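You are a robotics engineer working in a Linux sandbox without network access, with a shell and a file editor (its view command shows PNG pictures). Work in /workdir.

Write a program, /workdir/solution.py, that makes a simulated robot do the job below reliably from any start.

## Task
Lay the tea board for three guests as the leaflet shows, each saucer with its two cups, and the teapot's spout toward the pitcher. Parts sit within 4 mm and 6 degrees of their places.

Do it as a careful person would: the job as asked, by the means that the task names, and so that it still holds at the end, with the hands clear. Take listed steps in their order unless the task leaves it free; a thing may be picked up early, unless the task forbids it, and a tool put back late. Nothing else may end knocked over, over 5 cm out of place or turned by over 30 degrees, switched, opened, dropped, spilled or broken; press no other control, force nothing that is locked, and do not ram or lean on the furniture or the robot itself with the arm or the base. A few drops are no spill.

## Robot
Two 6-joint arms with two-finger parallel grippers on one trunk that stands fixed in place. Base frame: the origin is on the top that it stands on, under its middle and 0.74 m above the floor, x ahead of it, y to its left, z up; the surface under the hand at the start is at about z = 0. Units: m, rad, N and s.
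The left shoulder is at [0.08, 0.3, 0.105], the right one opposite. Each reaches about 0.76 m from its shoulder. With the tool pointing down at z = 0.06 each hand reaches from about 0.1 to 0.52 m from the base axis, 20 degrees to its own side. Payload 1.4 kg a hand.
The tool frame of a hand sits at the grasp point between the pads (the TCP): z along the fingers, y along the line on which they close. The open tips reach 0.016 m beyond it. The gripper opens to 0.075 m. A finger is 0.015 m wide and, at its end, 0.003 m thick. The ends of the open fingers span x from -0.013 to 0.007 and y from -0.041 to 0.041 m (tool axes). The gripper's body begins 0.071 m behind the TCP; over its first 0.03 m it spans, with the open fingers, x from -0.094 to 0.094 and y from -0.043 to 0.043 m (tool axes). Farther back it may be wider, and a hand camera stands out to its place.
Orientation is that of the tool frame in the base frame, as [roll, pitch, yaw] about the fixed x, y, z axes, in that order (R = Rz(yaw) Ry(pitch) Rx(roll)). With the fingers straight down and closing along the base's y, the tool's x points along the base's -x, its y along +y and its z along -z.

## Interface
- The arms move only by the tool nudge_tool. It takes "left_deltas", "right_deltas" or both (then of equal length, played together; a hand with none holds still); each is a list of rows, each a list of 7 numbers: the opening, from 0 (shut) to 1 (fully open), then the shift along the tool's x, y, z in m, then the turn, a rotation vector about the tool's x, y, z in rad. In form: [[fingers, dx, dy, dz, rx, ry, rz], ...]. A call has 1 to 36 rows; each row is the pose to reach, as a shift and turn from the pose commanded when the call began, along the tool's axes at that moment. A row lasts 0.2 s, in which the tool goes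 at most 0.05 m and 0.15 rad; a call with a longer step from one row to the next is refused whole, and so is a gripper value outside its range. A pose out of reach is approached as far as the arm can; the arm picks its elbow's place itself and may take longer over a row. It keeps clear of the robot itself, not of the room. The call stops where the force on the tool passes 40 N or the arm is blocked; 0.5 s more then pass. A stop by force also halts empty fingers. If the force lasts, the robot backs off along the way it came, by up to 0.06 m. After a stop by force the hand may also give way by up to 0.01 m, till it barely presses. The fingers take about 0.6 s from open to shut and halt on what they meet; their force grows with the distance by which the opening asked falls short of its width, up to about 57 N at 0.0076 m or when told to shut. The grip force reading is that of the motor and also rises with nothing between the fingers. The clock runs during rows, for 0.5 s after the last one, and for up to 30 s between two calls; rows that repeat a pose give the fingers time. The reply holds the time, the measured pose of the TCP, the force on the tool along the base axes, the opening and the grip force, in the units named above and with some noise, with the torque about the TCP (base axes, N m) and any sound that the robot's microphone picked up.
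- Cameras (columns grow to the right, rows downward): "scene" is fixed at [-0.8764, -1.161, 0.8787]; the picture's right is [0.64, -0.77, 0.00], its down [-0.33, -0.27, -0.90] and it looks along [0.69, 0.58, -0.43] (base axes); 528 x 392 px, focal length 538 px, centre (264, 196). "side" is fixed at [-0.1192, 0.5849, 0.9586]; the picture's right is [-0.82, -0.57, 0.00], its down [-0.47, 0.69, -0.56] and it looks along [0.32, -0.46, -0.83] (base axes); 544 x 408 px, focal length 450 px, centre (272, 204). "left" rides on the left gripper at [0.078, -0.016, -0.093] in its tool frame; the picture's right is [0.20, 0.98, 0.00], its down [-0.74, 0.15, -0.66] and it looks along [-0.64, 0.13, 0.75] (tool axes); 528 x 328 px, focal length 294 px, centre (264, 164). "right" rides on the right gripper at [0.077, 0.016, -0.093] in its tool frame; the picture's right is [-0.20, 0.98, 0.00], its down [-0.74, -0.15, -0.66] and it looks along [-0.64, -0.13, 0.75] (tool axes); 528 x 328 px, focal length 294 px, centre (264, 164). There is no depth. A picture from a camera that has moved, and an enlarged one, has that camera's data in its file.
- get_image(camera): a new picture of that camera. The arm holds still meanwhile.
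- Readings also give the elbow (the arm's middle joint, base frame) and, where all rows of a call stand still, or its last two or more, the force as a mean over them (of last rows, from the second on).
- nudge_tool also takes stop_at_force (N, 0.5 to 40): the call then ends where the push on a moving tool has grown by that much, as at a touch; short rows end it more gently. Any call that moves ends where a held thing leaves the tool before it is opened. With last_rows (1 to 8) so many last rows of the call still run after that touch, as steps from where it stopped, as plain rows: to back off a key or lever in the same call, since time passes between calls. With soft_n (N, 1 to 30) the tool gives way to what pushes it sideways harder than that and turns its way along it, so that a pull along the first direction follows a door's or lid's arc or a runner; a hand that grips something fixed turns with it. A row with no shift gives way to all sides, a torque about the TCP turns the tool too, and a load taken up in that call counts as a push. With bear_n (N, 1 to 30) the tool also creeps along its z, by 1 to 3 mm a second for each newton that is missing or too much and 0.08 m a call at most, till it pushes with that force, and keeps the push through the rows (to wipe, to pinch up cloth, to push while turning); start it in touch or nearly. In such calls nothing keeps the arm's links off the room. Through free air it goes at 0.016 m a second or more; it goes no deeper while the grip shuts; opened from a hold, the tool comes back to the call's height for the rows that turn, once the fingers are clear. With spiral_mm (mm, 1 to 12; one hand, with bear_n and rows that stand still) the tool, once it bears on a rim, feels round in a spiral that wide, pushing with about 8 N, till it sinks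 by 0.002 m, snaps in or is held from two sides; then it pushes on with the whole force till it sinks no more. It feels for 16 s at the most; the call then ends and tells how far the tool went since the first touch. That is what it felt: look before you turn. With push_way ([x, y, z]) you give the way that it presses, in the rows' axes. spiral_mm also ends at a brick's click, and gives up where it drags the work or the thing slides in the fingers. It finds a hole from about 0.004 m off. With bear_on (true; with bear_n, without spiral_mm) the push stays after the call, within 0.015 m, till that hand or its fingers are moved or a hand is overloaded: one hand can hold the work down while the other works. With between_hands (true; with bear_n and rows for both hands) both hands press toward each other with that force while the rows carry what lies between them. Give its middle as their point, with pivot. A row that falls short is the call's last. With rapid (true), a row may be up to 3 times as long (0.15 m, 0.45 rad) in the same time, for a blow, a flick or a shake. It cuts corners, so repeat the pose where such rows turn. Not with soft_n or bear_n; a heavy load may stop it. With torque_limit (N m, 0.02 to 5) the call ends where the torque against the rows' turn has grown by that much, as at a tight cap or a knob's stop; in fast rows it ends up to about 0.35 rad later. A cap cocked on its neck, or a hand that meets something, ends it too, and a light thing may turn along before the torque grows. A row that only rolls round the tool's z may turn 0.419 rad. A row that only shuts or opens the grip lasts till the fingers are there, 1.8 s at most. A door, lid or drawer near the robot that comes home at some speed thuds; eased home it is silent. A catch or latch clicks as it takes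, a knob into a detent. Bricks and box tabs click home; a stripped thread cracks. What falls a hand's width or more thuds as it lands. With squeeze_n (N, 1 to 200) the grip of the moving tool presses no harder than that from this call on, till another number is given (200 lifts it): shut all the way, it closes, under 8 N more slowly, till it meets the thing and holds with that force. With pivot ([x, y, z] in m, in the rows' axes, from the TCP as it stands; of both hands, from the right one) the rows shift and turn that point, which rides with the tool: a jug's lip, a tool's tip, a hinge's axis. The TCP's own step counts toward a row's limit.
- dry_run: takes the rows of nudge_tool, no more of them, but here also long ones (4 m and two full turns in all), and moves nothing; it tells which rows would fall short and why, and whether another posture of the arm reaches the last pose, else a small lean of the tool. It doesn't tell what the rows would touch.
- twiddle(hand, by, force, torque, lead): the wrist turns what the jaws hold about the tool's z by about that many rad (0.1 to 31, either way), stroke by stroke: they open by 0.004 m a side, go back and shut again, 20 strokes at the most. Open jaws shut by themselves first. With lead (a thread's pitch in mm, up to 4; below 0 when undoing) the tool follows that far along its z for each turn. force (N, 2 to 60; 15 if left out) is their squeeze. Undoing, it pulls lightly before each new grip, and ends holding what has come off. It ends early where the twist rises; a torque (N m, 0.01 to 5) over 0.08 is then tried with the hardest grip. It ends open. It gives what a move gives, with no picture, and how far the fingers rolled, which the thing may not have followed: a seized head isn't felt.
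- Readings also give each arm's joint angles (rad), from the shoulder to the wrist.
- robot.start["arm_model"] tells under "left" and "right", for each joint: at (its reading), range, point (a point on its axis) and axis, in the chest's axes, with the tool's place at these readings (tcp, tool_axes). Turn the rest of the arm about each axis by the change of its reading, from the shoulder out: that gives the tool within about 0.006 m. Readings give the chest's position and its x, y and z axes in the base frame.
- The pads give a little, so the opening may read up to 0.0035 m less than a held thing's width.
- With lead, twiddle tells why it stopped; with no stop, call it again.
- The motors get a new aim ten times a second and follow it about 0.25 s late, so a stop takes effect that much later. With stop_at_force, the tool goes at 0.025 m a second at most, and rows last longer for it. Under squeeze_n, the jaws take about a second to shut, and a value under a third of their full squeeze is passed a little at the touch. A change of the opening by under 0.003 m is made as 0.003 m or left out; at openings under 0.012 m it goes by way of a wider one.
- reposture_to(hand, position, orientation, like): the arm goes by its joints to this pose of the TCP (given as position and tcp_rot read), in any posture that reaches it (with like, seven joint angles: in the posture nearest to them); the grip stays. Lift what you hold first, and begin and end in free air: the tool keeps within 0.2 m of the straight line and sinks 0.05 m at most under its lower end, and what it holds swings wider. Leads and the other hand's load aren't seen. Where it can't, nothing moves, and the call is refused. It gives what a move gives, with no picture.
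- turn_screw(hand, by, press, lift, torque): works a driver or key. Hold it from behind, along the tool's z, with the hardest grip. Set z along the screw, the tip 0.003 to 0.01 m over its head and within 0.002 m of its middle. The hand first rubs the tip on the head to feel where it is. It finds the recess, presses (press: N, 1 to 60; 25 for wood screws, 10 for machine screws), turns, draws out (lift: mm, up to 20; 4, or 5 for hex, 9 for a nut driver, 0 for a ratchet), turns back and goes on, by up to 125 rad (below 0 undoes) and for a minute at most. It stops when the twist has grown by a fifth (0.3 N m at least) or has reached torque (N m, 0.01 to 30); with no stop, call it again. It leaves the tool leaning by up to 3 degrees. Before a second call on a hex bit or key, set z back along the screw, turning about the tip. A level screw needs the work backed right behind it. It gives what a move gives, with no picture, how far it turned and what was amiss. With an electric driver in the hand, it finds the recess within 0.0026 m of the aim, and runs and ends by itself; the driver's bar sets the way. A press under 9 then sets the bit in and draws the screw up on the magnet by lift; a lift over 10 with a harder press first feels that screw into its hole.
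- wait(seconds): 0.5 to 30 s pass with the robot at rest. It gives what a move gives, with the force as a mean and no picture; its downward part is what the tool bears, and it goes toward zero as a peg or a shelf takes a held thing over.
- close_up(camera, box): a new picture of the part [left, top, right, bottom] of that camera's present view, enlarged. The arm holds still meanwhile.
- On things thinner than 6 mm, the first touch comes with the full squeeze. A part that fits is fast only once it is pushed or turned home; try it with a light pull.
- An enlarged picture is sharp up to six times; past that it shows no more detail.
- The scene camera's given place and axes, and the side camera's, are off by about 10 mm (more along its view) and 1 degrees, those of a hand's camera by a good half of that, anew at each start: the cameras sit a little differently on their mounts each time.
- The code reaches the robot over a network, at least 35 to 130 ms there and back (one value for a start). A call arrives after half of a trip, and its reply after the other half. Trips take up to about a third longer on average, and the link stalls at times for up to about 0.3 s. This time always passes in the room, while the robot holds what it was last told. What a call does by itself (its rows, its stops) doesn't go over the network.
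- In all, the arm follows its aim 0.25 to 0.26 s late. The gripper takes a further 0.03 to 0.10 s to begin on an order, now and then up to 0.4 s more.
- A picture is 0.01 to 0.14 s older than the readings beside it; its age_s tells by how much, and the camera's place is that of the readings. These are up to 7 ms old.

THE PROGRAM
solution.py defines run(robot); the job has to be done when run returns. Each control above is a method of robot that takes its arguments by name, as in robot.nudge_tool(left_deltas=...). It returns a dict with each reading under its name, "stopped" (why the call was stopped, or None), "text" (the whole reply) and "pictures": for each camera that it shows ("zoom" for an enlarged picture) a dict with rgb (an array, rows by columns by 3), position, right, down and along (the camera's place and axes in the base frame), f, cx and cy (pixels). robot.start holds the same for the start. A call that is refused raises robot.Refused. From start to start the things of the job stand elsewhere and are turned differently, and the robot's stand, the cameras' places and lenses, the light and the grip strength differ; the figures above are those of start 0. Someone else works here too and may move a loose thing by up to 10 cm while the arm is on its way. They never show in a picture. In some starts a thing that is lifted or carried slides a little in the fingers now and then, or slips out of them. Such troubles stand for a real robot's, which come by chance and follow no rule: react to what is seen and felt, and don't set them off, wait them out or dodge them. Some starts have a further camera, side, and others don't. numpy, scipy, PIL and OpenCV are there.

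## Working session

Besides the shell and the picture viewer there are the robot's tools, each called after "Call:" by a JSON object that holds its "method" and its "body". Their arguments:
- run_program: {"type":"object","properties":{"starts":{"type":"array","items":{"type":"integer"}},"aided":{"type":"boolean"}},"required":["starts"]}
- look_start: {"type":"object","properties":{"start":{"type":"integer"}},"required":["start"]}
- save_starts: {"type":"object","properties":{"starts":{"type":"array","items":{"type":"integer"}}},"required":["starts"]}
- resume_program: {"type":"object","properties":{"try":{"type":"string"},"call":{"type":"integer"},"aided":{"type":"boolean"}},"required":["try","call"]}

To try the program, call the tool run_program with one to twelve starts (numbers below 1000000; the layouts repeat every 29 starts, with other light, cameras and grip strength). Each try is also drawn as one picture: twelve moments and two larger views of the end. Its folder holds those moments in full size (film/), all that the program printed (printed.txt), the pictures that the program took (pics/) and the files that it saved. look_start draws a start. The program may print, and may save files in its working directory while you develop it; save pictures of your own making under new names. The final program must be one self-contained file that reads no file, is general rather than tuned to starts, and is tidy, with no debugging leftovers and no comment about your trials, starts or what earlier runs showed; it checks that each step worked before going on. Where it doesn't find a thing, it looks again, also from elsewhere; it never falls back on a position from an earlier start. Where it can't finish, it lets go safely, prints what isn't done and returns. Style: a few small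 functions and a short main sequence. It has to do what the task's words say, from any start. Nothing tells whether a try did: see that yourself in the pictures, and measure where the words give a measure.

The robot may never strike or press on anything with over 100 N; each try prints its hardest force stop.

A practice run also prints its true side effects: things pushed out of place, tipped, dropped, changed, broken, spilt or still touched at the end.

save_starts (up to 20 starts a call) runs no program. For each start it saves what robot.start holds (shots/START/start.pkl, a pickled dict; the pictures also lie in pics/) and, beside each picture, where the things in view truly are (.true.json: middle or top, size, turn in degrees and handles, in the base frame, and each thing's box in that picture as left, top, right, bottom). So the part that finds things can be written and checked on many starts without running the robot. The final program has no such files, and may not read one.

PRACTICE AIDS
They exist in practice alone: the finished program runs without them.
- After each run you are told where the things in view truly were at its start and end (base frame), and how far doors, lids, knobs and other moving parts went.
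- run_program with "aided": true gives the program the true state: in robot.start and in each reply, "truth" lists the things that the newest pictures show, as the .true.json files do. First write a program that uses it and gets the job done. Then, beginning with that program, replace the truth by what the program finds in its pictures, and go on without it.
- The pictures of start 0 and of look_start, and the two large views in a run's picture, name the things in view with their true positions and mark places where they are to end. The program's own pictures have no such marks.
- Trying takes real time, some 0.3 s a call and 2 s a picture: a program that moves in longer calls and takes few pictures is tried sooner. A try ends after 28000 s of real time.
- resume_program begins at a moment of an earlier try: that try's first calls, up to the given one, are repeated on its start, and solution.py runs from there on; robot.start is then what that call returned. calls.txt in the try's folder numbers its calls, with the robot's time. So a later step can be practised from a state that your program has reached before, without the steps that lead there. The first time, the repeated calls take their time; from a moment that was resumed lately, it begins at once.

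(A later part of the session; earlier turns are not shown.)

```bash
cd /workdir/dev; cat src/p3_kin.py src/p4_vision.py src/p5_filter.py
```

```text
# ---------------------------------------------------------------- kinematics

UPPER_ARM, FOREARM, WRIST = 0.264, (0.245, 0.06), 0.074
SHOULDER = (0.02, 0.105)
JOINTS = [(shift(z=SHOULDER[1]), Z_AXIS), (shift(SHOULDER[0]), Y_AXIS), (shift(z=UPPER_ARM), Y_AXIS),
          (shift(FOREARM[0], 0, FOREARM[1]), Y_AXIS), (shift(WRIST), Z_AXIS), (shift(), X_AXIS)]
TOOL = shift(0.1663, 0, -0.044) @ spin(Y_AXIS, np.pi / 2)
LIMITS = np.array([[-2.5, -1.5, -1.08, -1.53, -1.5, -2.05], [2.5, 2.05, 1.48, 1.53, 1.5, 2.05]])


def forward(q):
    """The frames of the six links and of the tool, from the arm's foot."""
    T, frames = np.eye(4), []
    for k, (offset, axis) in enumerate(JOINTS):
        T = T @ offset @ spin(axis, q[..., k])
        frames.append(T)
    return np.stack(frames + [T @ TOOL], -3)


def inverse(T):
    """Joint angles for tool poses T; out of reach, the arm is stretched toward them."""
    T = T @ inv(TOOL)
    swing = np.arctan2(T[..., 1, 3], T[..., 0, 3])
    T = spin(Z_AXIS, -swing) @ T
    side = np.arcsin(np.clip(T[..., 1, 0], -1, 1))
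    pitch = (np.arctan2(-T[..., 2, 0], T[..., 0, 0]) + np.pi / 2) % (2 * np.pi) - np.pi / 2
    roll = np.arctan2(-T[..., 1, 2], T[..., 1, 1])
    out = T[..., 0, 3] - SHOULDER[0] - WRIST * np.cos(pitch)
    up = T[..., 2, 3] - SHOULDER[1] + WRIST * np.sin(pitch)
    forearm = np.hypot(*FOREARM)
    cos_bend = (out ** 2 + up ** 2 - UPPER_ARM ** 2 - forearm ** 2) / (2 * UPPER_ARM * forearm)
    bend = np.arccos(np.clip(cos_bend, -1, 1))
    shoulder = np.arctan2(out, up) - np.arctan2(forearm * np.sin(bend), UPPER_ARM + forearm * np.cos(bend))
    elbow = bend - np.arctan2(*FOREARM)
    return np.stack([swing, shoulder, elbow, pitch - shoulder - elbow, side, roll], -1)


def leeway(q):
    """How far the joints are from their limits."""
    return np.minimum(q - LIMITS[0], LIMITS[1] - q).min(-1)


# ---------------------------------------------------------------- pictures

def tones(rgb, blur=0.8):
    """Brightness and two hues on a log scale, which shade and colour cast only shift."""
    mix = np.array([[0.33, 0.33, 0.33], [1.2, -1.2, 0], [0.6, 0.6, -1.2]], np.float32)
    return cv2.transform(np.log(cv2.GaussianBlur(rgb.astype(np.float32), (0, 0), blur) + 12), mix)


TABLE, GREY, YELLOW, RED, GREEN, BLUE, DARK = range(7)


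def table_hue(views):
    """The commonest hue in the brighter half of the pictures."""
    samples = [tones(view.rgb)[::4, ::4].reshape(-1, 3) for view in views]
    hues = np.vstack([s[s[:, 0] > np.median(s[:, 0]), 1:] for s in samples])
    counts, red, yellow = np.histogram2d(*hues.T, 200, [(-1, 1)] * 2)
    i, j = np.unravel_index(cv2.GaussianBlur(counts, (0, 0), 2).argmax(), counts.shape)
    return np.array([red[i], yellow[j]])


class View:
    """A hand camera's picture and the posture it was taken in. Points are in the camera's frame."""

    def __init__(self, arm, picture):
        self.arm, self.q, self.gap = arm, arm.q, arm.gap
        self.rgb, self.focal = picture["rgb"], picture["f"]
        self.centre = np.array([picture["cx"], picture["cy"]]) - 0.5
        self.size = np.array(self.rgb.shape[1::-1])

    @cached_property
    def colours(self):
        """Each pixel's colour class, judged against the table's hue."""
        hues = tones(self.rgb, 1.0)[..., 1:] - self.arm.table_hue
        table = hues[np.abs(hues).max(-1) < 0.06]
        red, yellow = np.moveaxis(hues - (np.median(table, 0) if len(table) > 5000 else 0), -1, 0)
        red = red - 0.25 * yellow
        tests = [self.rgb.max(-1) < 14, yellow < -0.45, red < -0.12, red > 0.08, yellow > 0.18, yellow < -0.1]
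        return np.select(tests, [DARK, BLUE, GREEN, RED, YELLOW, GREY], TABLE).astype(np.uint8)

    def pixels(self, points):
        return self.centre + self.focal * points[..., :2] / np.maximum(points[..., 2:], 0.01)

    def contains(self, points):
        pixels = self.pixels(points)
        return (points[..., 2] > 0.02) & (pixels > 3).all(-1) & (pixels < self.size - 4).all(-1)

    def silhouette(self, shapes):
        mask = np.zeros(self.rgb.shape[:2], np.uint8)
        for shape, pose in shapes:
            for lump in shape.lumps:
                points = moved(pose, lump)
                if self.contains(points).any():
                    hull = cv2.convexHull(np.round(self.pixels(points[points[:, 2] > 0.01])).astype(np.int32))
                    cv2.fillConvexPoly(mask, hull, 1)
        return mask > 0

    def edges(self, shape, pose, screens):
        """The shape's edge points and tangents, in its own frame, that no screen (shape, pose) hides."""
        eye = inv(pose)[:3, 3]
        points, tangents = shape.edges(eye)
        seen = moved(pose, points)
        k = np.flatnonzero(self.contains(seen) & (np.abs(np.sum(tangents * unit(eye - points), 1)) < 0.97))
        k = k[one_per_cell(np.c_[self.pixels(seen[k]), seen[k, 2] * 1000], 3.0)]
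        k = k[~shape.hides(points[k], eye)]
        k = k[one_per_cell(self.pixels(seen[k]), 3.0)]
        for screen, place in screens:
            back = inv(place)
            k = k[~screen.hides(moved(back, seen[k]), back[:3, 3])]
        return points[k], tangents[k]

    def linearise(self, pose, points, tangents):
        """Pixels, normals across the edges, and how the pixels move with a step of the pose."""
        seen, along = moved(pose, points), tangents @ pose[:3, :3].T
        slope = seen[:, :2] / seen[:, 2:]
        along = along[:, :2] - slope * along[:, 2:]
        by_shift = np.dstack([np.tile(np.eye(2), (len(seen), 1, 1)), -slope]) @ pose[:3, :3]
        by_shift *= self.focal / seen[:, 2, None, None]
        return self.pixels(seen), unit(along[:, ::-1] * [-1, 1]), np.dstack([by_shift, np.cross(points[:, None], by_shift)])


class Patch:
    """The part of a view round some pixels."""

    def __init__(self, view, pixels, border):
        self.corner = np.maximum(pixels.min(0) - border, 0).astype(int)
        (left, top), (right, bottom) = self.corner, (pixels.max(0) + border).astype(int)
        self.tones = tones(view.rgb[top:bottom, left:right])

    def search(self, pixels, normals, motion, prior):
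        """The step within the prior that lays the most edge points on edges, by guided sampling."""
        rng = np.random.default_rng(0)
        some = rng.permutation(len(pixels))[:250]
        root = np.linalg.cholesky(prior)
        motion = (motion[some] @ root).reshape(-1, 6).T
        way = np.round(np.arctan2(normals[some, 1], normals[some, 0]) * 8 / np.pi).astype(int) % 8
        maps, last = self._edge_maps(), np.array(self.tones.shape[1::-1]) - 1
        mean, scatter = np.zeros(6), np.eye(6)
        for width, count in ((7, 1500), (7, 600), (3, 500), (3, 400), (3, 300), (1, 300), (1, 300)):
            tries = np.vstack([mean, mean + rng.standard_normal((count, 6)) @ np.linalg.cholesky(scatter).T])
            at = pixels[some] - self.corner + 0.5 + (tries @ motion).reshape(count + 1, -1, 2)
            at = np.clip(at, 0, last).astype(int)
            score = 0.3 * maps[width][way, at[..., 1], at[..., 0]].sum(1) - 0.5 * np.sum(tries ** 2, 1)
            best = tries[np.argsort(-score)[:24]]
            mean, scatter = best[:12].mean(0), 1.3 * np.cov(best.T) + 0.08 * scatter
        return root @ mean

    def _edge_maps(self):
        """Edge strength in eight directions, widened by each of three amounts."""
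        gx, gy = (cv2.Sobel(self.tones, -1, k, 1 - k, scale=1 / 8) for k in (1, 0))
        xx, xy, yy = (cv2.GaussianBlur(np.einsum("ijk,ijk->ij", a, b), (0, 0), 0.8) for a, b in ((gx, gx), (gx, gy), (gy, gy)))
        c, s = (f(np.arange(8, dtype=np.float32) * np.pi / 8)[:, None, None] for f in (np.cos, np.sin))
        maps = np.sqrt(np.maximum(xx * c * c + 2 * xy * c * s + yy * s * s, 0))
        maps = np.maximum(maps - 1.3 * np.roll(maps, 4, 0), 0)
        maps /= maps + 0.03
        return {w: np.array([cv2.GaussianBlur(cv2.dilate(m, np.ones((w, w))), (0, 0), w / 2) for m in maps])
                for w in (7, 3, 1)}

    def match(self, pixels, normals, width):
        """For each edge point, the offset across it to the likeliest edge, and how clear that is."""
        across = np.arange(-11, 12) / 2
        profile = 0
        for aside in (-1.3, 0, 1.3):
            at = (pixels - self.corner + aside * normals[:, ::-1] * [-1, 1])[:, None] + across[:, None] * normals[:, None]
            profile += cv2.remap(self.tones, at.astype(np.float32), None, cv2.INTER_CUBIC, borderMode=cv2.BORDER_REPLICATE)
        strength = np.linalg.norm(profile[:, 2:] - profile[:, :-2], axis=-1) / 3
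        before, here, after = strength[:, :-2], strength[:, 1:-1], strength[:, 2:]
        merit = ((here >= before) & (here > after)) * (here / (here + 0.05)) ** 2 * np.exp(-(across[2:-2] / width) ** 2 / 2)
        pick = np.arange(len(pixels)), merit.argmax(1)
        before, here, after = before[pick], here[pick], after[pick]
        fine = np.clip((before - after) / np.minimum(before - 2 * here + after, -1e-9), -1, 1) / 4
        return across[2:-2][pick[1]] + fine, (merit[pick] > 0) * np.clip((here - 0.01) / 0.04, 0, 1)


@dataclass
class Fit:
    """A shape fitted to a picture: the step from the expected pose, and what the edges say about it."""
    step: np.ndarray
    info: np.ndarray
    pull: np.ndarray
    count: int
    hits: float
    fill: float = 0.0
    spill: float = 0.0
    surprise: float = 0.0


def fit_edges(view, shape, pose, prior, screens):
    """Fits the shape near pose; None if too little of it is in view."""
    step = np.zeros(6)
    edges = view.edges(shape, pose, screens)
    if len(edges[0]) < 20:
        return None
    pixels, normals, motion = view.linearise(pose, *edges)
    doubt = np.sqrt(np.einsum("nij,jk,nik->n", motion, prior, motion).mean())
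    patch = Patch(view, pixels, 12 + 2.5 * doubt)
    if doubt > 2:
        step = patch.search(pixels, normals, motion, prior)
        edges = view.edges(shape, pose @ pose_of(step), screens)
        if len(edges[0]) < 20:
            return None
    stiffness = np.linalg.inv(prior)
    for width in (2.5, 2, 1.5, 1.2, 1.2):
        pixels, normals, motion = view.linearise(pose @ pose_of(step), *edges)
        rows = np.einsum("ni,nij->nj", normals, motion)
        offset, clear = patch.match(pixels, normals, width)
        weighted = rows.T * clear / (1 + (offset / (0.6 * width)) ** 2)
        info, pull = weighted @ rows, weighted @ (offset + rows @ step)
        step = np.linalg.solve(info + stiffness, pull)
    return Fit(step, info, pull, len(offset), np.mean(np.minimum(2 * clear, 1) * np.exp(-(offset / 1.2) ** 4)))


# ---------------------------------------------------------------- estimates

class Filter:
    """A Kalman filter over the small errors of its members' poses."""

    def __init__(self):
        self.members, self.cov = [], np.zeros((0, 0))

    def join(self, member, size):
        self.members.append(member)
        self.cov = np.pad(self.cov, (0, size))
        return slice(len(self.cov) - size, len(self.cov))

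    def reset(self, span, cov):
        self.cov[span], self.cov[:, span] = 0, 0
        self.cov[span, span] = cov

    def replace(self, span, rows):
        """The errors in span become these combinations of all errors."""
        self.cov[span] = rows @ self.cov
        self.cov[:, span] = self.cov @ rows.T

    def update(self, rows, info, pull):
        """Takes in a measurement of rows @ errors, given by its information matrix and vector."""
        link = self.cov @ rows.T
        gain = link @ np.linalg.inv(np.eye(len(rows)) + info @ rows @ link)
        self.cov -= gain @ info @ link.T
        self.cov = (self.cov + self.cov.T) / 2
        step = gain @ pull
        for member in self.members:
            member.correct(step[member.span])


class Frame:
    """An uncertain pose, fixed to a parent frame or to the room."""

    def __init__(self, filter, local, sigma, parent=None):
        self.filter, self.local, self.sigma, self.parent = filter, local, sigma, parent
        self.span = filter.join(self, len(sigma))
        self.doubt_anew()

    def doubt_anew(self):
        self.filter.reset(self.span, np.diag(self.sigma ** 2))

    def correct(self, step):
        self.local = self.local @ pose_of(step)

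    def loosen(self, cov):
        self.filter.cov[self.span, self.span] += cov

    def rehang(self, parent):
        """Fixes the frame, where it is, to another parent."""
        self.filter.replace(self.span, self.motion_from(parent))
        self.local, self.parent = (inv(parent.pose) if parent else np.eye(4)) @ self.pose, parent

    @property
    def pose(self):
        return self.parent.pose @ self.local if self.parent else self.local

    def motion(self):
        """How the filter's errors move this frame in the room."""
        rows = self.parent.motion() if self.parent else np.zeros((6, len(self.filter.cov)))
        rows[:, self.span] = self._own_motion()
        return rows

    def _own_motion(self):
        return adjoint(self.pose)

    def motion_from(self, other):
        """How the filter's errors move this frame against another, along its own axes."""
        return adjoint(inv(self.pose)) @ (self.motion() - (other.motion() if other else 0))


class Chain(Frame):
    """An arm's tool frame: the joints' readings plus their offsets and their sag under weight."""

    def __init__(self, filter, foot):
        self.errors, self.q = np.zeros(10), np.zeros(6)
        super().__init__(filter, None, np.r_[[2 * DEG] * 6, 0.015, 0.015, 0.04, 0.04], foot)
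        self.set(self.q)

    def set(self, q):
        self.q, self.links = q, forward(q + self.slack(q))
        self.local = self.links[6]

    def slack(self, q):
        return self._by_error(q) @ self.errors

    @staticmethod
    def _by_error(q):
        links = forward(q)
        weight = links[..., 6:, :3, :] @ [-0.04, 0, -0.1, 1]
        axes = links[..., [1, 2, 3, 4], :, :] @ np.eye(4)[[axis for _, axis in JOINTS[1:5]], :, None]
        levers = np.cross(weight - links[..., 1:5, :3, 3], axes[..., :3, 0])[..., None, :, 2]
        return np.concatenate([np.eye(6) + 0 * levers[..., :1], np.eye(6)[:, 1:5] * levers], -1)

    def correct(self, step):
        self.errors = self.errors + step
        self.set(self.q)

    def _own_motion(self):
        links = self.parent.pose @ self.links
        axes = np.array([link[:3, axis] for link, (_, axis) in zip(links, JOINTS)])
        return np.c_[np.cross(links[:6, :3, 3], axes), axes].T @ self._by_error(self.q)
```

```bash
cd /workdir/dev; cat src/p6_world.py
```

```text
# ---------------------------------------------------------------- the things

@dataclass
class Kind:
    """How a part is held and seated (mm), and what looks alike in it."""
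    width: float = 0      # between the fingers
    tips: float = 0       # height of the fingertips as it rests on the table
    depth: float = 0      # how far it sinks into its seat
    drop: float = 0       # how far above its seat it is let go
    slides: tuple = (0,)  # where along its length it can be taken, best place first
    lean: float = 0       # by how many degrees the fingers may be out of level as they take it
    sides: int = 24       # from how many sides it can be taken
    ways: int = 1         # in how many turns it looks and fits alike; 0 for any
    faces: int = 1        # how many turns can be mistaken for one another
    stick: float = 0      # for what rests lying: how far its middle is from its foot

    @cached_property
    def rest(self):
        """Its pose when it rests on the table at the origin."""
        return shift(z=6 * MM) @ spin(Y_AXIS, -np.pi / 2) @ shift(z=-self.stick * MM) if self.stick else np.eye(4)

    @property
    def open_gap(self):
        return min((self.width + (11 if self.stick else 16)) * MM, FULL_GAP)

    def grips(self, leans=(0,)):
        """The hand's poses on it and their drawbacks. Those in one column hold it alike."""
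        tilt, turn = np.arange(-45, 71, 5) * DEG, np.linspace(0, 2 * np.pi, self.sides, endpoint=False)[:, None]
        slide, lean = np.reshape(self.slides, (-1, 1, 1)) * MM, np.reshape(leans, (-1, 1, 1, 1, 1)) * self.lean * DEG
        height = np.maximum(self.tips * MM, 1.8 * MM + (self.open_gap / 2 + 3 * MM) * np.abs(np.sin(lean)))
        height = height + 5 * MM * np.cos(tilt) + 6 * MM * np.abs(np.sin(tilt))
        grips = flat(slide, 0, height, turn) @ spin(X_AXIS, lean) @ spin(Y_AXIS, np.pi - tilt) @ inv(PINCH)
        alike = spin(Z_AXIS, np.linspace(0, 2 * np.pi, self.ways or 1, endpoint=False)[:, None, None, None])
        grips = alike @ inv(self.rest) @ grips
        drawback = np.broadcast_to(0.25 * (slide != slide[0]) + 2 * np.abs(lean), grips.shape[:-2])
        rows = len(leans) * (self.ways or self.sides)
        return grips.reshape(rows, -1, 4, 4), drawback.reshape(rows, -1)


FULL_GAP = 0.075
PINCH = shift(z=9 * MM)
KINDS = {
    "board": Kind(faces=2),
    "pan": Kind(58, 19.5, 17, slides=(0, 25), lean=6, sides=2, ways=2),
    "grate": Kind(58, 7.5, 6, slides=(0, 25), lean=5, sides=2, ways=2),
    "teapot": Kind(52, 51.5, 4.5, faces=6),
    "infuser": Kind(52, 39.5, 38, ways=0),
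    "lid": Kind(14, 20, 7, ways=0),
    "pitcher": Kind(57, 52, 5, faces=10),
    "strainer": Kind(58, 9, 7, ways=0),
    "block": Kind(30, 35, 11, slides=(0, 16), lean=14, sides=2, ways=2),
    "scoop": Kind(12, 1.8, 40, drop=15, slides=(12, -5), lean=16, sides=2, faces=2, stick=69),
    "brush": Kind(12, 1.8, 40, drop=15, slides=(-9, -26), lean=16, sides=2, ways=4, faces=2, stick=48),
    "saucer": Kind(50, 6.5, 4.5, slides=(0, -22, 22), lean=5, sides=2, faces=2),
    "aroma cup": Kind(31, 37, 5, ways=0),
    "tasting cup": Kind(46, 20, 5, ways=0),
}
GRIPPED = np.diag(spread(1.5 * MM, 1.5 * DEG) ** 2)
SLIDING = np.diag(spread(0.5 * MM, 0.5 * DEG) ** 2)
SETTLING = np.diag(spread(1.2 * MM, 1.2 * DEG) ** 2)
SEATED = np.array([2.8 * MM, 2.8 * MM, 2 * MM, 2.5 * DEG, 2.5 * DEG, 3.5 * DEG])


class Thing(Frame):
    """A part with its pose, and the seat on another part where it belongs."""

    def __init__(self, filter, name, colour, support=None, seat=None):
        super().__init__(filter, np.eye(4), np.zeros(6))
        self.name, self.colour, self.support, self.seat = name, colour, support, seat
        model = next(key for key in SHAPES if name.endswith(key))
        self.shape, self.tinted, self.kind = SHAPES[model], TINTED.get(model, SHAPES[model]), KINDS[model]
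        self.known, self.placed, self.seen_at = False, False, None

    @property
    def target(self):
        return self.support.pose @ self.seat

    @property
    def way_up(self):
        """How far it has to rise to be clear of what it stands on or in."""
        on_seat = np.linalg.norm((self.pose - self.target)[:3, 3]) < 0.02
        return 0.015 + on_seat * self.kind.depth * MM

    @property
    def is_seated(self):
        miss = step_of(inv(self.target) @ self.pose)
        miss[5] *= self.kind.ways > 0
        return (np.abs(miss) < SEATED).all()

    def hold(self, hand, grip):
        """Fixes it to a hand that has just gripped it."""
        self.parent, self.local = hand, inv(grip)
        self.filter.reset(self.span, 0)
        self.loosen(GRIPPED)

    def lose(self):
        self.seen_at, self.known, self.placed = moved(self.pose, self.shape.middle[None])[0], False, False

    def doubt(self, sigma):
        """A covariance along its own axes from spreads along the room's."""
        turn = np.kron(np.eye(2), self.pose[:3, :3].T)
        return turn * np.square(sigma) @ turn.T


def table_setting(filter):
    """The board and its parts, in the leaflet's order."""
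    things = {"board": Thing(filter, "board", RED)}

    def add(name, colour, support, x=0.0, y=0.0, z=0.0, yaw=0.0):
        things[name] = Thing(filter, name, colour, things[support], flat(x * MM, y * MM, z * MM, yaw * DEG))

    add("pan", GREY, "board", 42, 25, 8, -90)
    add("grate", YELLOW, "pan", z=23.7)
    add("teapot", RED, "grate", z=13)
    add("infuser", GREY, "teapot", z=22.8)
    add("lid", RED, "infuser", z=41)
    add("pitcher", YELLOW, "board", 42, -118, 20, 90)
    add("strainer", RED, "pitcher", z=58.8)
    add("block", RED, "board", 42, 140, 14)
    add("scoop", YELLOW, "block", 18, z=10, yaw=180)
    add("brush", YELLOW, "block", -18, z=10)
    guests = (("green", GREEN, 113), ("white", GREY, 0), ("blue", BLUE, -113))
    for guest, colour, y in guests:
        add(f"{guest} saucer", colour, "board", -60, y, 20.5, -90)
    for cup, x in (("aroma cup", -27), ("tasting cup", 22)):
        for guest, colour, _ in guests:
            add(f"{guest} {cup}", colour, f"{guest} saucer", x, z=9.2)
    return things


# ---------------------------------------------------------------- seeing

CELL = 5 * MM
GROUND = np.mgrid[-0.2:0.9:CELL, -1:1:CELL, 0:1].T[0]
RESTING = np.array([0.1, 0.1, 0.2 * MM, 0.002, 0.002, 1.0])
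GUESSED = np.array([7 * MM, 7 * MM, 0.2 * MM, 0.002, 0.002, 0.2])


def footprint(shape, pose, cell, size):
    """The shape from above, in a square picture centred on the origin."""
    mask = np.zeros((size, size), np.uint8)
    for lump in shape.lumps:
        corners = np.round((moved(pose, lump)[:, :2] / cell + size // 2) * 16).astype(np.int32)
        cv2.fillConvexPoly(mask, cv2.convexHull(corners), 1, shift=4)
    return mask


def from_above(view, image, level, beyond):
    """A picture of the view's size, laid onto the ground's grid at a height."""
    points = moved(inv(view.arm.camera.pose), GROUND + [0, 0, level])
    at = np.where(view.contains(points)[..., None], view.pixels(points), -9).astype(np.float32)
    return cv2.remap(image.astype(np.float32), at, None, cv2.INTER_LINEAR, borderValue=beyond)


class World:
    """What is known of the things, and how pictures add to it."""

    def __init__(self):
        self.filter = Filter()
        self.things = table_setting(self.filter)
        self.fixtures = [(FOOT, shift(0.06, y)) for y in (-0.3, 0.3)] + [(POLE, np.eye(4))]

    def known(self, but=None):
        return [thing for thing in self.things.values() if thing.known and thing is not but]

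    def solids(self, but=None):
        return self.fixtures + [(thing.shape, thing.pose) for thing in self.known(but)]

    def screens(self, view, thing):
        """Whatever else may hide the thing, in the camera's frame."""
        back, hand = inv(view.arm.camera.pose), inv(view.arm.camera.local)
        others = [(shape, back @ pose) for shape, pose in self.solids(but=thing)]
        others = [(s, T) for s, T in others if view.contains(moved(T, s.skin)).any()]
        fingers = [(shape, hand @ shift(y=side * view.gap / 2)) for side, shape in FINGER_SCREENS.items()]
        return others + fingers + [(PALM, hand)]

    def expected(self, view, thing):
        """The thing's pose in the camera's frame, and that pose's covariance."""
        view.arm.assume(view.q)
        rows = thing.motion_from(view.arm.camera)
        pose = inv(view.arm.camera.pose) @ thing.pose
        return pose, rows @ self.filter.cov @ rows.T + fit_doubt(view, thing.shape, pose)

    def accept(self, view, frame, shape, fit):
        """Corrects all estimates by a fit that began at the frame's expected pose."""
        camera = view.arm.camera
        soften = np.linalg.inv(np.eye(6) + fit.info @ fit_doubt(view, shape, inv(camera.pose) @ frame.pose))
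        self.filter.update(frame.motion_from(camera), soften @ fit.info, soften @ fit.pull)

    def colour_match(self, view, thing, pose, screens):
        """How much of the thing's outline at pose has its colour, and how much of that patch spills over."""
        depth = np.linalg.norm(moved(pose, thing.shape.middle[None]))
        nearer = [(s, T) for s, T in screens if np.linalg.norm(moved(T, s.middle[None])) + s.radius / 2 < depth
                  or s is PALM or s in FINGER_SCREENS.values()]
        outline, own = view.silhouette([(thing.tinted, pose)]), view.colours == thing.colour
        inside = outline & ~view.silhouette(nearer)
        blobs = cv2.connectedComponents((own & (inside | ~view.silhouette(screens))).astype(np.uint8))[1]
        spill = np.sum(np.isin(blobs, blobs[inside & own]) & ~outline)
        return np.sum(inside & own) / (inside.sum() + 1), spill / (inside.sum() + spill + 1)

    def measure(self, view, thing):
        """Fits the thing's edges near where it is expected; None if the view shows too little of it."""
        pose, prior = self.expected(view, thing)
        if not view.contains(moved(pose, thing.shape.skin)).any():
            return None
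        screens = self.screens(view, thing)
        fit = fit_edges(view, thing.shape, pose, 2 * prior, screens)
        if fit:
            fit.fill, fit.spill = self.colour_match(view, thing, pose @ pose_of(fit.step), screens)
            fit.surprise = fit.step @ np.linalg.solve(prior, fit.step)
        return fit

    def track(self, view, thing):
        """Refines the thing's pose. True if it is seen, False if it is missed, None if this view can't tell."""
        fit = self.measure(view, thing)
        if fit is None:
            return None
        note("track", view, thing, fit)
        if fit.hits < 0.5 or fit.surprise > 40:
            return False
        self.accept(view, thing, thing.shape, fit)
        return True

    def guesses(self, view, thing):
        """Spots where a patch of the thing's colour and outline lies on bare table: (score, pose in the room)."""
        view.arm.assume(view.q)
        own, bare = view.colours == thing.colour, view.colours == TABLE
        evidence = np.dstack([1.0 * own - bare, 2.0 * bare - 1])
        evidence[view.silhouette(self.screens(view, thing))] = 0, 0.6
        level = moved(thing.kind.rest, thing.shape.skin)[:, 2].max() * 0.6
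        ground = from_above(view, evidence, level, (0, 0.3))
        _, blobs, sizes, _ = cv2.connectedComponentsWithStats((ground[..., 0] > 0).astype(np.uint8))
        too_long = np.hypot(*sizes.T[2:4]) * CELL > 2.6 * thing.shape.radius + 0.06
        ground[too_long[blobs] & (blobs > 0), 0] = 0
        left, top, width, height = cv2.boundingRect((ground[..., 0] > 0.9).astype(np.uint8))
        if not width:
            return []
        size = int(thing.shape.radius / CELL) + 5
        box = np.s_[max(top - size, 0):top + height + size, max(left - size, 0):left + width + size]
        yaws, scores = np.arange(0, np.pi, np.pi / 16) if thing.kind.ways else [0.0], []
        for yaw in yaws:
            inside = footprint(thing.tinted, spin(Z_AXIS, yaw) @ thing.kind.rest, CELL, 2 * size + 1)
            ring = cv2.dilate(inside, np.ones((7, 7))) - cv2.dilate(inside, np.ones((3, 3)))
            fill, clear = (cv2.filter2D(ground[box][..., k], -1, mask / mask.sum(), borderType=cv2.BORDER_CONSTANT)
                           for k, mask in enumerate((inside, ring)))
            scores.append((fill > 0.1) * (fill + clear))
        best, turn = np.max(scores, 0), np.argmax(scores, 0)
        peaks = (best > 0.7) & (best == cv2.dilate(best, np.ones((size, size))))
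        return [(best[i, j], flat(*GROUND[box][i, j], yaws[turn[i, j]]) @ thing.kind.rest) for i, j in np.argwhere(peaks)]

    def try_pose(self, view, thing, pose):
        """Fits the thing afresh near a pose, in each turn that looks like it: (merit, pose in the room)."""
        best = (0.0, pose)
        for k in range(thing.kind.faces):
            thing.local = pose @ inv(thing.kind.rest) @ spin(Z_AXIS, 2 * np.pi * k / thing.kind.faces) @ thing.kind.rest
            self.filter.reset(thing.span, thing.doubt(GUESSED * np.r_[[1] * 5, thing.kind.ways > 0]))
            seen, prior = self.expected(view, thing)
            fit = fit_edges(view, thing.shape, seen, prior, self.screens(view, thing))
            if fit:
                seen = seen @ pose_of(fit.step)
                shown = fit.count / (len(view.edges(thing.shape, seen, [])[0]) + 1)
                shown *= view.contains(moved(seen, thing.shape.skin)).mean()
                merit = fit.hits * min(1, 0.6 + 0.5 * shown)
                best = max(best, (merit, thing.local @ pose_of(fit.step)), key=lambda pair: pair[0])
        return best

    def candidates(self, thing, views):
        """The likeliest places of the thing: (merit, thing, view, pose in that camera's frame)."""
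        guesses = []
        for _, pose, view in sorted(((*g, v) for v in views for g in self.guesses(v, thing)), key=lambda g: -g[0]):
            if len(guesses) < 6 and sum(np.linalg.norm((pose - other)[:3, 3]) < 0.04 for other, _ in guesses) < 2:
                guesses.append((pose, view))
        for pose, view in guesses:
            merit, thing.local = self.try_pose(view, thing, pose)
            if merit > 0.45:
                self.filter.reset(thing.span, thing.doubt(GUESSED / 3))
                fits = [fit for fit in (self.measure(other, thing) for other in views) if fit]
                merits = [fit.hits - 0.5 * (1 - fit.fill) - 1.3 * fit.spill for fit in fits]
                merit = np.average([0, *merits], weights=[10] + [fit.count for fit in fits])
                note("try", view, thing, merit, fits, thing.local)
                yield merit, thing, view, self.expected(view, thing)[0]

    def find(self, things, views, least=0.25):
        """Looks for the things anywhere in the views; a spot goes to the one that fits it best."""
        for thing in things:
            thing.known, thing.parent = False, None
        found = [candidate for thing in things for candidate in self.candidates(thing, views)]
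        for merit, thing, view, seen in sorted(found, key=lambda candidate: -candidate[0]):
            view.arm.assume(view.q)
            pose = view.arm.camera.pose @ seen
            middle = moved(pose, thing.shape.middle[None])
            taken = any(np.linalg.norm(middle - moved(t.pose, t.shape.middle[None])) < 0.03 for t in self.known())
            note("find", view, thing, merit, thing.known, taken, pose)
            if merit > least and not thing.known and not taken:
                self.settle(view, thing, pose)
                for other in views:
                    if other is not view:
                        self.track(other, thing)

    def recognise(self, view, thing):
        """Makes sure of a thing's place and turn from close by, and follows it if it was moved."""
        if thing.parent is None:
            merit, pose = self.try_pose(view, thing, thing.pose)
            if merit > 0.5:
                self.settle(view, thing, pose)
        if not self.track(view, thing):
            thing.lose()
            self.find([thing], [view], 0.45)
        return thing.known

    def settle(self, view, thing, pose):
        """Takes a pose that was fitted in the view as that of a thing at rest on the table."""
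        spot = pose @ inv(thing.kind.rest)
        thing.local, thing.known = flat(*spot[:2, 3], 0, heading(spot)) @ thing.kind.rest, True
        self.filter.reset(thing.span, thing.doubt(RESTING * np.r_[[1] * 5, thing.kind.ways > 0]))
        seen = inv(view.arm.camera.pose) @ pose
        fit = fit_edges(view, thing.shape, seen, np.diag(spread(0.3 * MM, 0.005) ** 2), self.screens(view, thing))
        if fit:
            fit.pull += fit.info @ step_of(inv(thing.local) @ pose)
            self.accept(view, thing, thing.shape, fit)

    def find_leaflet(self, views):
        """Adds the leaflet as an obstacle, by the line behind the board where its white foot meets the table."""
        white = 0
        for view in views:
            view.arm.assume(view.q)
            paper = 1.0 * np.isin(view.colours, (GREY, BLUE)) - (view.colours == TABLE)
            white += from_above(view, paper * ~view.silhouette(self.screens(view, None)), 0, 0)
        board = self.things["board"].pose
        x, y, _ = np.moveaxis(moved(inv(board), GROUND), -1, 0)
        behind = (np.abs(x - 0.25) < 0.15) & (np.abs(y) < 0.2)
        yaws, scores = heading(board) + np.arange(-12, 13) * DEG, []
        for yaw in yaws:
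            x, y, _ = np.moveaxis(moved(spin(Z_AXIS, -yaw), np.mgrid[-50:51, -50:51, 0:1].T[0] * CELL), -1, 0)
            line = (np.abs(x) < 0.012) * (np.abs(y) < 0.24) * np.where((x > 0) & (np.abs(y) < 0.21), 1.0, -1.0)
            scores.append(cv2.filter2D(np.clip(white, -1, 1), -1, line) * behind)
        turn, i, j = np.unravel_index(np.argmax(scores), np.shape(scores))
        note("leaflet", np.max(scores))
        self.fixtures.append((LEAFLET, flat(*GROUND[i, j], yaws[turn])))

    def check_fingers(self, view):
        """Locates the camera on its hand by the fingers that it sees."""
        view.arm.assume(view.q)
        for side, finger in view.arm.fingers.items():
            finger.local = shift(y=side * view.gap / 2)
            finger.doubt_anew()
            pose, rows = inv(view.arm.camera.local) @ finger.local, finger.motion_from(view.arm.camera)
            prior = rows @ self.filter.cov @ rows.T + fit_doubt(view, FINGERS[side], pose)
            fit = fit_edges(view, FINGERS[side], pose, prior, [(PALM, inv(view.arm.camera.local))])
            note("finger", view, side, fit)
            if fit and fit.hits > 0.5:
                self.accept(view, finger, FINGERS[side], fit)


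def fit_doubt(view, shape, pose):
    """The covariance that is left in a perfect fit, by flaws of the model and of the picture."""
    sight = shape.middle - inv(pose)[:3, 3]
    distance = np.linalg.norm(sight)
    blur = 0.15 * MM + 0.25 * distance / view.focal
    cov = np.diag(spread(blur, 1.5 * blur / shape.radius) ** 2)
    cov[:3, :3] += np.outer(sight, sight) * (blur / shape.radius) ** 2
    centre = adjoint(shift(*shape.middle))
    return centre @ cov @ centre.T
```

```bash
cd /workdir/dev; cat src/p7_arm.py src/p8_plan.py src/p9_job.py
```

```text
# ---------------------------------------------------------------- the arms

ROW = np.array([0.04, 0.13])
SQUEEZE = 20


def length(step):
    """A step's length in rows at full speed."""
    return np.max(np.linalg.norm(step.reshape(2, 3), axis=1) / ROW)


def eased(rows):
    """The shares of a way that is gone in about so many rows, with half steps at both ends."""
    count = int(np.ceil(rows))
    return np.r_[(np.arange(count) + 0.5) / count, 1] if rows > 0.15 else np.ones(1)


class Arm:
    """One arm: what is known of its errors, and how it moves."""

    def __init__(self, robot, filter, side):
        self.robot, self.side, self.sign = robot, side, 1 if side == "left" else -1
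        self.base = shift(0.06, 0.3 * self.sign)
        self.foot = Frame(filter, self.base, spread(7 * MM, 0.5 * DEG))
        self.chain = Chain(filter, self.foot)
        self.hand = Frame(filter, np.eye(4), spread(0.5 * MM, 0.15 * DEG), self.chain)
        self.read(robot.start)
        picture = robot.start["pictures"][side]
        axes = Rotation.from_matrix(np.transpose([picture["right"], picture["down"], picture["along"]]))
        mount = inv(self.reading) @ frame(picture["position"], axes.as_matrix())
        self.camera = Frame(filter, mount, spread(4 * MM, 0.5 * DEG), self.hand)
        self.fingers = {side: Frame(filter, np.eye(4), spread(0.3 * MM, 0.003), self.hand) for side in FINGERS}
        self.opening, self.load, self.table_hue = 0.0, None, None

    def read(self, reply):
        axes = Rotation.from_euler("xyz", reply[self.side + "_tcp_rot"]).as_matrix()
        self.reading = frame(reply[self.side + "_position"], axes)
        self.q = inverse(inv(self.base) @ self.reading)
        self.gap = reply[self.side + "_finger_gap"]
        self.assume(self.q)

    def assume(self, q):
        """Moves the model to a posture. The hand's unexplained error fades with the distance."""
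        if q is not self.chain.q:
            keep, hand = 0.9 * np.exp(-np.linalg.norm(q - self.chain.q) / 0.6), self.hand
            hand.filter.replace(hand.span, keep * np.eye(len(hand.filter.cov))[hand.span])
            hand.filter.cov[hand.span, hand.span] += (1 - keep ** 2) * np.diag(hand.sigma ** 2)
            hand.local = pose_of(keep * step_of(hand.local))
            self.chain.set(q)

    @property
    def pose(self):
        self.assume(self.q)
        return self.hand.pose

    def joints(self, hands):
        """The readings at which the hand truly has these poses."""
        q = inverse(inv(self.foot.pose) @ hands @ inv(self.hand.local))
        return q - self.chain.slack(q - self.chain.slack(q))

    def links(self, q):
        """Where the links and the hand truly are at these readings."""
        return self.foot.pose @ forward(q + self.chain.slack(q))

    def body(self, gap):
        """Points all over the hand, in its frame."""
        fingers = [cloud + [0, side * gap / 2, 0] for side, cloud in FINGER_BODIES.items()]
        return np.vstack([*fingers, HAND_BODY, moved(self.camera.local, CAMERA_BODY)])

    def cloud(self, q, body):
        """Points all over the forearm and the hand's body in the room, at these readings."""
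        links = self.links(q)
        return np.concatenate([moved(links[..., 2, :, :], FOREARM_BODY), moved(links[..., 6, :, :], body)], -2)

    def look(self):
        return View(self, self.robot.get_image(camera=self.side)["pictures"][self.side])

    def play(self, steps, **options):
        """Plays steps from where the hand is."""
        lead = np.linspace(0, steps[0], int(length(steps[0])) + 2)[1:-1]
        rows = [[self.opening, *step] for step in (*lead, *steps)]
        reply = self.robot.nudge_tool(**{self.side + "_deltas": rows}, **options)
        self.read(reply)
        note("play", self, steps, options, reply)
        if self.load and self.gap < (self.load.kind.width - 8) * MM:
            raise Failed("it slipped out of the fingers")
        return reply["stopped"]

    def follow(self, *postures):
        """Goes from posture to posture by the joints."""
        poses = []
        for start, end in zip((self.q, *postures), postures):
            way = self.base @ forward(np.linspace(start, end, 400))[:, 6]
            rows = np.cumsum([length(step_of(step)) for step in inv(way[:-1]) @ way[1:]])
            poses += list(way[1:][np.searchsorted(rows, rows[-1] * eased(rows[-1]))])
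        for k in range(0, len(poses), 30):
            if self.play([step_of(inv(self.reading) @ pose) for pose in poses[k:k + 30]]):
                raise Failed("the arm was stopped on its way")

    def glide(self, hand, pace=0.5, **options):
        """Goes straight to a pose. True if nothing stopped it."""
        step = step_of(inv(self.pose) @ hand)
        return not self.play(eased(length(step) / pace)[:, None] * step, **options)

    def creep(self, hand, point, tolerance):
        """Corrects the pose until a point of the hand is within the tolerance of where it should be."""
        for _ in range(5):
            miss = step_of(inv(hand @ point) @ self.pose @ point)
            if np.linalg.norm(miss / spread(tolerance, 12 * tolerance)) < 1:
                break
            self.glide(hand)

    def grip(self, gap):
        self.opening = min(gap / FULL_GAP, 1.0)
        self.play(np.zeros((2, 6)), squeeze_n=SQUEEZE)


# ---------------------------------------------------------------- planning

class Relief:
    """The obstacles' heights over the table, widened by each of several margins."""
    CELL, CORNER, SIZE = 2.5 * MM, np.array([-0.4, -1.1]), np.array([560, 880])
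    MARGINS = np.array([1, 2, 3, 4, 6, 8])

    def __init__(self, solids):
        layers = []
        for cloud in (moved(pose, cloud) for shape, pose in solids for cloud in shape.clouds):
            cells = np.round((cloud[:, :2] - self.CORNER) / self.CELL * 16).astype(np.int32)
            levels = np.linspace(cloud[:, 2].min(), cloud[:, 2].max(), int(np.ptp(cloud[:, 2]) / (3 * MM)) + 2)
            layers += [(top, cv2.convexHull(cells[cloud[:, 2] >= level])) for level, top in zip(levels, levels[1:])]
        self.heights = np.zeros(self.SIZE[::-1], np.float32)
        for top, outline in sorted(layers, key=lambda layer: layer[0]):
            cv2.fillConvexPoly(self.heights, outline, top, shift=4)
        discs = (np.hypot(*np.mgrid[-r:r + 1, -r:r + 1]) <= r + 0.3 for r in self.MARGINS)
        self.widened = np.dstack([cv2.dilate(self.heights, disc.astype(np.uint8)) for disc in discs])

    def cells(self, points):
        cells = np.clip(((points[..., :2] - self.CORNER) / self.CELL + 0.5).astype(int), 0, self.SIZE - 1)
        return cells[..., 1], cells[..., 0]

    def room(self, clouds, below):
        """How far each cloud of points is to the side of whatever comes within `below` of its height."""
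        clear = (clouds[..., 2:] - below > self.widened[self.cells(clouds)]).all(-2)
        return (clear * self.MARGINS).max(-1) * self.CELL


def is_clear(arm, postures, body, relief, margin):
    """Whether a way by the joints keeps a margin from everything, and stays high; less so near its ends."""
    q = np.vstack([np.linspace(a, b, int(np.abs(b - a).max() / 0.04) + 2) for a, b in zip(postures, postures[1:])])
    cloud, hands = arm.cloud(q, body), arm.links(q)[:, 6, :3, 3]
    away = np.stack([hands - hands[0], hands - hands[-1]])
    margins = np.minimum(0.3 * np.linalg.norm(away, axis=-1).min(0), margin)
    floor = np.minimum(2 * np.linalg.norm(away[..., :2], axis=-1).min(0), 0.065 + margin)
    return ((relief.room(cloud, margins[:, None, None]) >= margins - 2 * MM) & (cloud[..., 2].min(1) > floor)).all()


def plan_route(world, arm, goal):
    """Postures that lead the arm and its load over everything to the goal posture."""
    other = (IDLE_ARM, shift(0.06, -0.3 * arm.sign))
    relief, body = Relief(world.solids(but=arm.load) + [other]), arm.body(max(arm.gap, arm.opening * FULL_GAP))
    if arm.load:
        body = np.vstack([body, moved(arm.load.local, arm.load.shape.skin)])
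    ends = arm.links(np.array([arm.q, goal]))[:, 6]
    inward = arm.base[:2, 3] - ends[:, :2, 3]
    inward -= unit(inward) * np.minimum(np.linalg.norm(inward, axis=1, keepdims=True), 0.3)
    routes = [[goal]]
    for height in np.arange(0.1, 0.33, 0.04):
        up = np.maximum(height - ends[:, 2, 3], 0)
        over, near = (np.clip(arm.joints(shift(*(k * inward).T, up) @ ends), LIMITS[0] + 0.03, LIMITS[1] - 0.03)
                      for k in (0, 1))
        routes += [[over[0], over[1], goal], [over[0], near[0], near[1], over[1], goal]]
    for margin in (0.02, 0.01):
        for route in routes:
            if is_clear(arm, [arm.q, *route], body, relief, margin):
                note("route", arm, route, margin)
                return route
    raise Failed("there is no clear way")


def lookouts(world, arms, point, distance=0.3):
    """Postures that have a point in the middle of a camera's picture, from different sides: (arm, posture)."""
    relief, options = Relief(world.solids()), []
    turns, tilts = np.arange(0, 360, 20)[:, None] * DEG, np.arange(-20, 51, 10) * DEG
    for arm in arms:
        aims = shift(*point) @ spin(Z_AXIS, turns) @ spin(Y_AXIS, np.pi - tilts)
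        postures = arm.joints(aims @ shift(*-(arm.camera.local @ shift(z=distance))[:3, 3]))
        for i, j in np.argwhere(leeway(postures) > 0.05):
            if relief.room(arm.cloud(postures[i, j], arm.body(FULL_GAP)), 0.03) > 0.019:
                options.append((tilts[j] + 0.02 / leeway(postures[i, j]), turns[i, 0], arm, postures[i, j]))
    chosen = []
    for _, turn, arm, posture in sorted(options, key=lambda option: option[0]):
        if all(np.cos(turn - other) < 0.7 for other, *_ in chosen):
            chosen.append((turn, arm, posture))
    return [option[1:] for option in chosen]


def standoff(hand, share=1.0):
    """Where the open hand waits and looks before it comes to a pose, and where it goes from there."""
    return shift(z=0.02 * share) @ hand @ shift(0.015 * share, 0, -0.04 * share)


def effort(arm, hands, kind, lift, relief, most=2000):
    """How awkward each of the hand's poses is, with its ways in and out; infinite where it can't be had."""
    ways = np.stack([hands, standoff(hands, 0.4), standoff(hands), shift(z=lift) @ hands]).reshape(4, -1, 4, 4)
    near = np.flatnonzero(leeway(arm.joints(ways[0])) > 0.005)
    postures = arm.joints(ways[:, near])
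    slack = leeway(postures).min(0)
    strain = 0.02 / np.maximum(slack, 1e-9) + 0.4 * np.arccos(-ways[0, near, 2, 2].clip(-1, 1)) ** 2
    cost, body = np.full(ways.shape[1], np.inf), arm.body(kind.open_gap)
    for k in np.argsort(strain)[:min(most, np.sum(slack > 0.005))]:
        room = relief.room(arm.cloud(postures[:3, k], body), 0.5 * MM).min()
        cost[near[k]] = strain[k] + 2.5 * MM / room if room else np.inf
    return cost.reshape(hands.shape[:-2])


@dataclass
class Move:
    """An arm takes a thing at `pick` and sets it down, held at `grip`, on its seat or else at `spot`."""
    cost: float
    arm: Arm
    pick: np.ndarray
    grip: np.ndarray
    spot: np.ndarray = None


def best_move(arm, picks, first, grips, last, spot=None):
    """The easiest move, from the efforts of the grips at both of its ends."""
    costs = first.min(0) + last.min(0)
    k = costs.argmin()
    return Move(costs[k], arm, picks[first[:, k].argmin(), k], grips[last[:, k].argmin(), k], spot)


def free_spots(thing, relief):
    """Poses, in random order, in which the thing can be set down on bare table."""
    x, y, yaw = np.random.default_rng(0).uniform([0.12, -0.5, 0], [0.52, 0.5, 2 * np.pi], (3000, 3)).T
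    spots = flat(x, y, 0, yaw) @ thing.kind.rest
    outline = thinned(thing.shape.skin, 15 * MM)
    return [spot for spot in spots if relief.room(moved(spot, outline) * [1, 1, 0], -0.1 * MM) > 0.014]


def plan_move(world, arms, thing):
    """The move that takes the thing to its seat or, failing that, to a spot from where one does."""
    kind, others = thing.kind, world.solids(but=thing)
    relief, around = Relief(others), Relief(others + [(thing.shape, thing.pose)])
    grips, _ = kind.grips()
    picks, drawbacks = kind.grips((0, -0.5, 0.5, -1, 1) if kind.lean else (0,))
    here = {arm: effort(arm, thing.pose @ picks, kind, thing.way_up, around) + drawbacks for arm in arms}
    there = {arm: effort(arm, shift(z=kind.drop * MM) @ thing.target @ grips, kind,
                         (kind.depth - kind.drop + 12) * MM, relief) for arm in arms}
    best = min((best_move(arm, picks, here[arm], grips, there[arm]) for arm in arms), key=lambda move: move.cost)

    def leg(spot, ends):
        """The easiest move between a spot and the place where the grips have the efforts `ends`."""
        moves = []
        for arm in arms:
            some = np.argsort(ends[arm].min(0))[:min(12, np.isfinite(ends[arm].min(0)).sum())]
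            costs = effort(arm, spot @ grips[:, some], kind, 0.02, relief, most=6)
            if np.isfinite(costs).any():
                moves.append(best_move(arm, picks[:, some], ends[arm][:, some], grips[:, some], costs, spot))
        return min(moves, key=lambda move: move.cost, default=None)

    least = sum(min(costs.min() for costs in ends.values()) for ends in (here, there)) + 1.6
    for spot in free_spots(thing, relief)[:400] if best.cost > least else []:
        second = leg(spot, there)
        first = second and second.cost + 1 < best.cost and leg(spot, here)
        if first and first.cost + second.cost + 0.6 < best.cost:
            best, first.cost = first, first.cost + second.cost + 0.6
        if best.cost < least + 0.3:
            break
    note("plan", thing, here, there, best)
    if best.cost == np.inf:
        raise Failed("no hand can take it to its place")
    return best


# ---------------------------------------------------------------- the job

SCAN = ([[(turn + 22) * DEG, 0, 0, 1.4, -0.7, -1.57] for turn in (85, 46, 7, -32, -70)]
        + [[(turn - 22) * DEG, 0, 0, 1.4, 0.7, 1.57] for turn in (-45, -9, 27, 63, 99)])
PARK = SCAN[-1]


def mirrored(arm, posture):
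    return np.array(posture) * [arm.sign, 1, 1, 1, arm.sign, arm.sign]


class Job:
    def __init__(self, robot):
        self.robot, self.world = robot, World()
        self.arms = [Arm(robot, self.world.filter, side) for side in ("left", "right")]
        self.board, *self.parts = self.world.things.values()
        self.busy = None

    def survey(self):
        """Sweeps both cameras over the table and finds the board, the leaflet and the parts."""
        world, views = self.world, []
        for arm in self.arms:
            world.check_fingers(View(arm, self.robot.start["pictures"][arm.side]))
            for posture in SCAN:
                arm.follow(mirrored(arm, posture))
                views.append(arm.look())
            arm.table_hue = table_hue(views[-len(SCAN):])
        world.find([self.board], views)
        if not self.board.known:
            raise Failed("the board is not to be seen")
        world.find_leaflet(views)
        for least in (0.55, 0.25):
            world.find([part for part in self.parts if not part.known], views, least)

    def travel(self, arm, posture):
        """Takes an arm to a posture, with the other one out of its way."""
        if self.busy not in (None, arm):
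            self.park()
        self.busy = arm
        arm.follow(*plan_route(self.world, arm, posture))

    def park(self):
        if self.busy:
            self.travel(self.busy, mirrored(self.busy, PARK))
        self.busy = None

    def look(self, arm, but=None):
        """Takes a picture and refines what is near: (view, whether each thing was seen)."""
        view, eye = arm.look(), arm.pose[:3, 3]
        ranges = {thing: np.linalg.norm(thing.pose[:3, 3] - eye) - thing.shape.radius for thing in self.world.known(but)}
        near = [thing for thing in sorted(ranges, key=ranges.get) if ranges[thing] < 0.2][:7]
        return view, {thing: self.world.track(view, thing) for thing in near}

    def search(self, thing):
        """Looks for a thing round where it last was, then all over the table."""
        views = []
        if thing.seen_at is not None:
            for arm, posture in lookouts(self.world, self.arms, thing.seen_at * [1, 1, 0])[:3]:
                self.travel(arm, posture)
                views.append(self.look(arm)[0])
                self.world.find([thing], views, 0.45)
                if thing.known:
                    return
        for arm in self.arms:
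            for posture in SCAN:
                self.travel(arm, mirrored(arm, posture))
                views.append(arm.look())
        self.world.find([thing], views)
        if not thing.known:
            raise Failed("it is not to be seen")

    def take(self, thing, move):
        """Picks a thing up, after a close look at it."""
        arm, kind = move.arm, thing.kind
        arm.opening = kind.open_gap / FULL_GAP
        self.travel(arm, arm.joints(standoff(thing.pose @ move.pick)))
        if not self.world.recognise(self.look(arm, but=thing)[0], thing):
            raise Failed("it is not where it was")
        if effort(arm, thing.pose @ move.pick, kind, thing.way_up, Relief(self.world.solids())) == np.inf:
            raise Failed("it has to be taken in another way")
        if length(step_of(inv(arm.pose) @ standoff(thing.pose @ move.pick))) > 0.5:
            raise Failed("it has moved")
        arm.glide(standoff(thing.pose @ move.pick, 0.4))
        if self.look(arm)[1].get(thing) is False or not arm.glide(thing.pose @ move.pick, stop_at_force=15):
            arm.glide(standoff(thing.pose @ move.pick))
            raise Failed("the fingers can't get at it")
        arm.creep(thing.pose @ move.pick, PINCH, 2 * MM)
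        lift = thing.way_up
        note("grasp", arm, thing, move)
        arm.grip(0)
        if abs(arm.gap - (kind.width - 1) * MM) > 5 * MM:
            arm.grip(kind.open_gap)
            arm.glide(standoff(arm.pose))
            raise Failed("the fingers missed it")
        arm.load, thing.placed = thing, False
        thing.hold(arm.hand, move.grip)
        arm.glide(shift(z=lift) @ arm.pose)

    def put(self, arm, thing, spot=None):
        """Sets the held thing down on its seat, or else at a spot on the table."""
        kind = thing.kind
        rim, drop = (kind.depth * MM, kind.drop * MM) if spot is None else (0, 0)

        def hand(height):
            return shift(z=height) @ (thing.target if spot is None else spot) @ inv(thing.local)

        self.travel(arm, arm.joints(hand(rim + 0.015)))
        for height in (0.007, 0.003):
            thing.loosen(SLIDING * height / 0.007)
            self.look(arm)
            arm.glide(hand(rim + height))
        self.look(arm)
        arm.creep(hand(rim + 0.003), thing.local, 0.9 * MM)
        note("lower", arm, thing, hand(0))
        for height in sorted({max(rim - 0.005, drop), drop}, reverse=True):
            arm.glide(hand(height - 1 * MM), 0.2)
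            note("lowered", arm, thing, hand(0))
            if (arm.pose - hand(height))[2, 3] > 2 * MM:
                down = -arm.pose[2, :3]
                arm.play(np.zeros((1, 6)), bear_n=3, spiral_mm=3, push_way=list(down))
                note("felt", arm, thing, hand(0))
        self.look(arm)
        note("release", arm, thing, hand(0))
        self.let_go(arm, thing.support if spot is None else None, drop)

    def let_go(self, arm, support, drop):
        """Opens the fingers, draws the hand back and looks at what it has set down."""
        thing, arm.load = arm.load, None
        arm.assume(arm.q)
        thing.rehang(support)
        thing.local = thing.local @ shift(z=-drop)
        thing.loosen(SETTLING)
        arm.grip(thing.kind.open_gap)
        arm.glide(standoff(arm.pose))
        seen = self.look(arm)[1].get(thing)
        thing.placed = bool(seen and support and thing.is_seated)
        note("placed", arm, thing, seen)

    def lay(self, thing):
        """Brings a thing to its seat, trying again where a step fails."""
        for _ in range(8):
            try:
                if not thing.known:
                    self.search(thing)
                move = plan_move(self.world, self.arms, thing)
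                self.take(thing, move)
                self.put(move.arm, thing, move.spot)
                if thing.placed:
                    return
            except Failed as trouble:
                note("trouble", thing, trouble)
                self.recover()
        raise Failed(f"the {thing.name} is not in its place")

    def recover(self):
        arm = self.busy
        if arm and arm.load:
            thing, arm.load = arm.load, None
            thing.lose()
            arm.grip(thing.kind.open_gap)
            arm.glide(standoff(arm.pose))


def run(robot):
    job = Job(robot)
    try:
        job.survey()
        for part in job.parts:
            job.lay(part)
    except Failed as trouble:
        print("Not done:", trouble)
    job.park()
```

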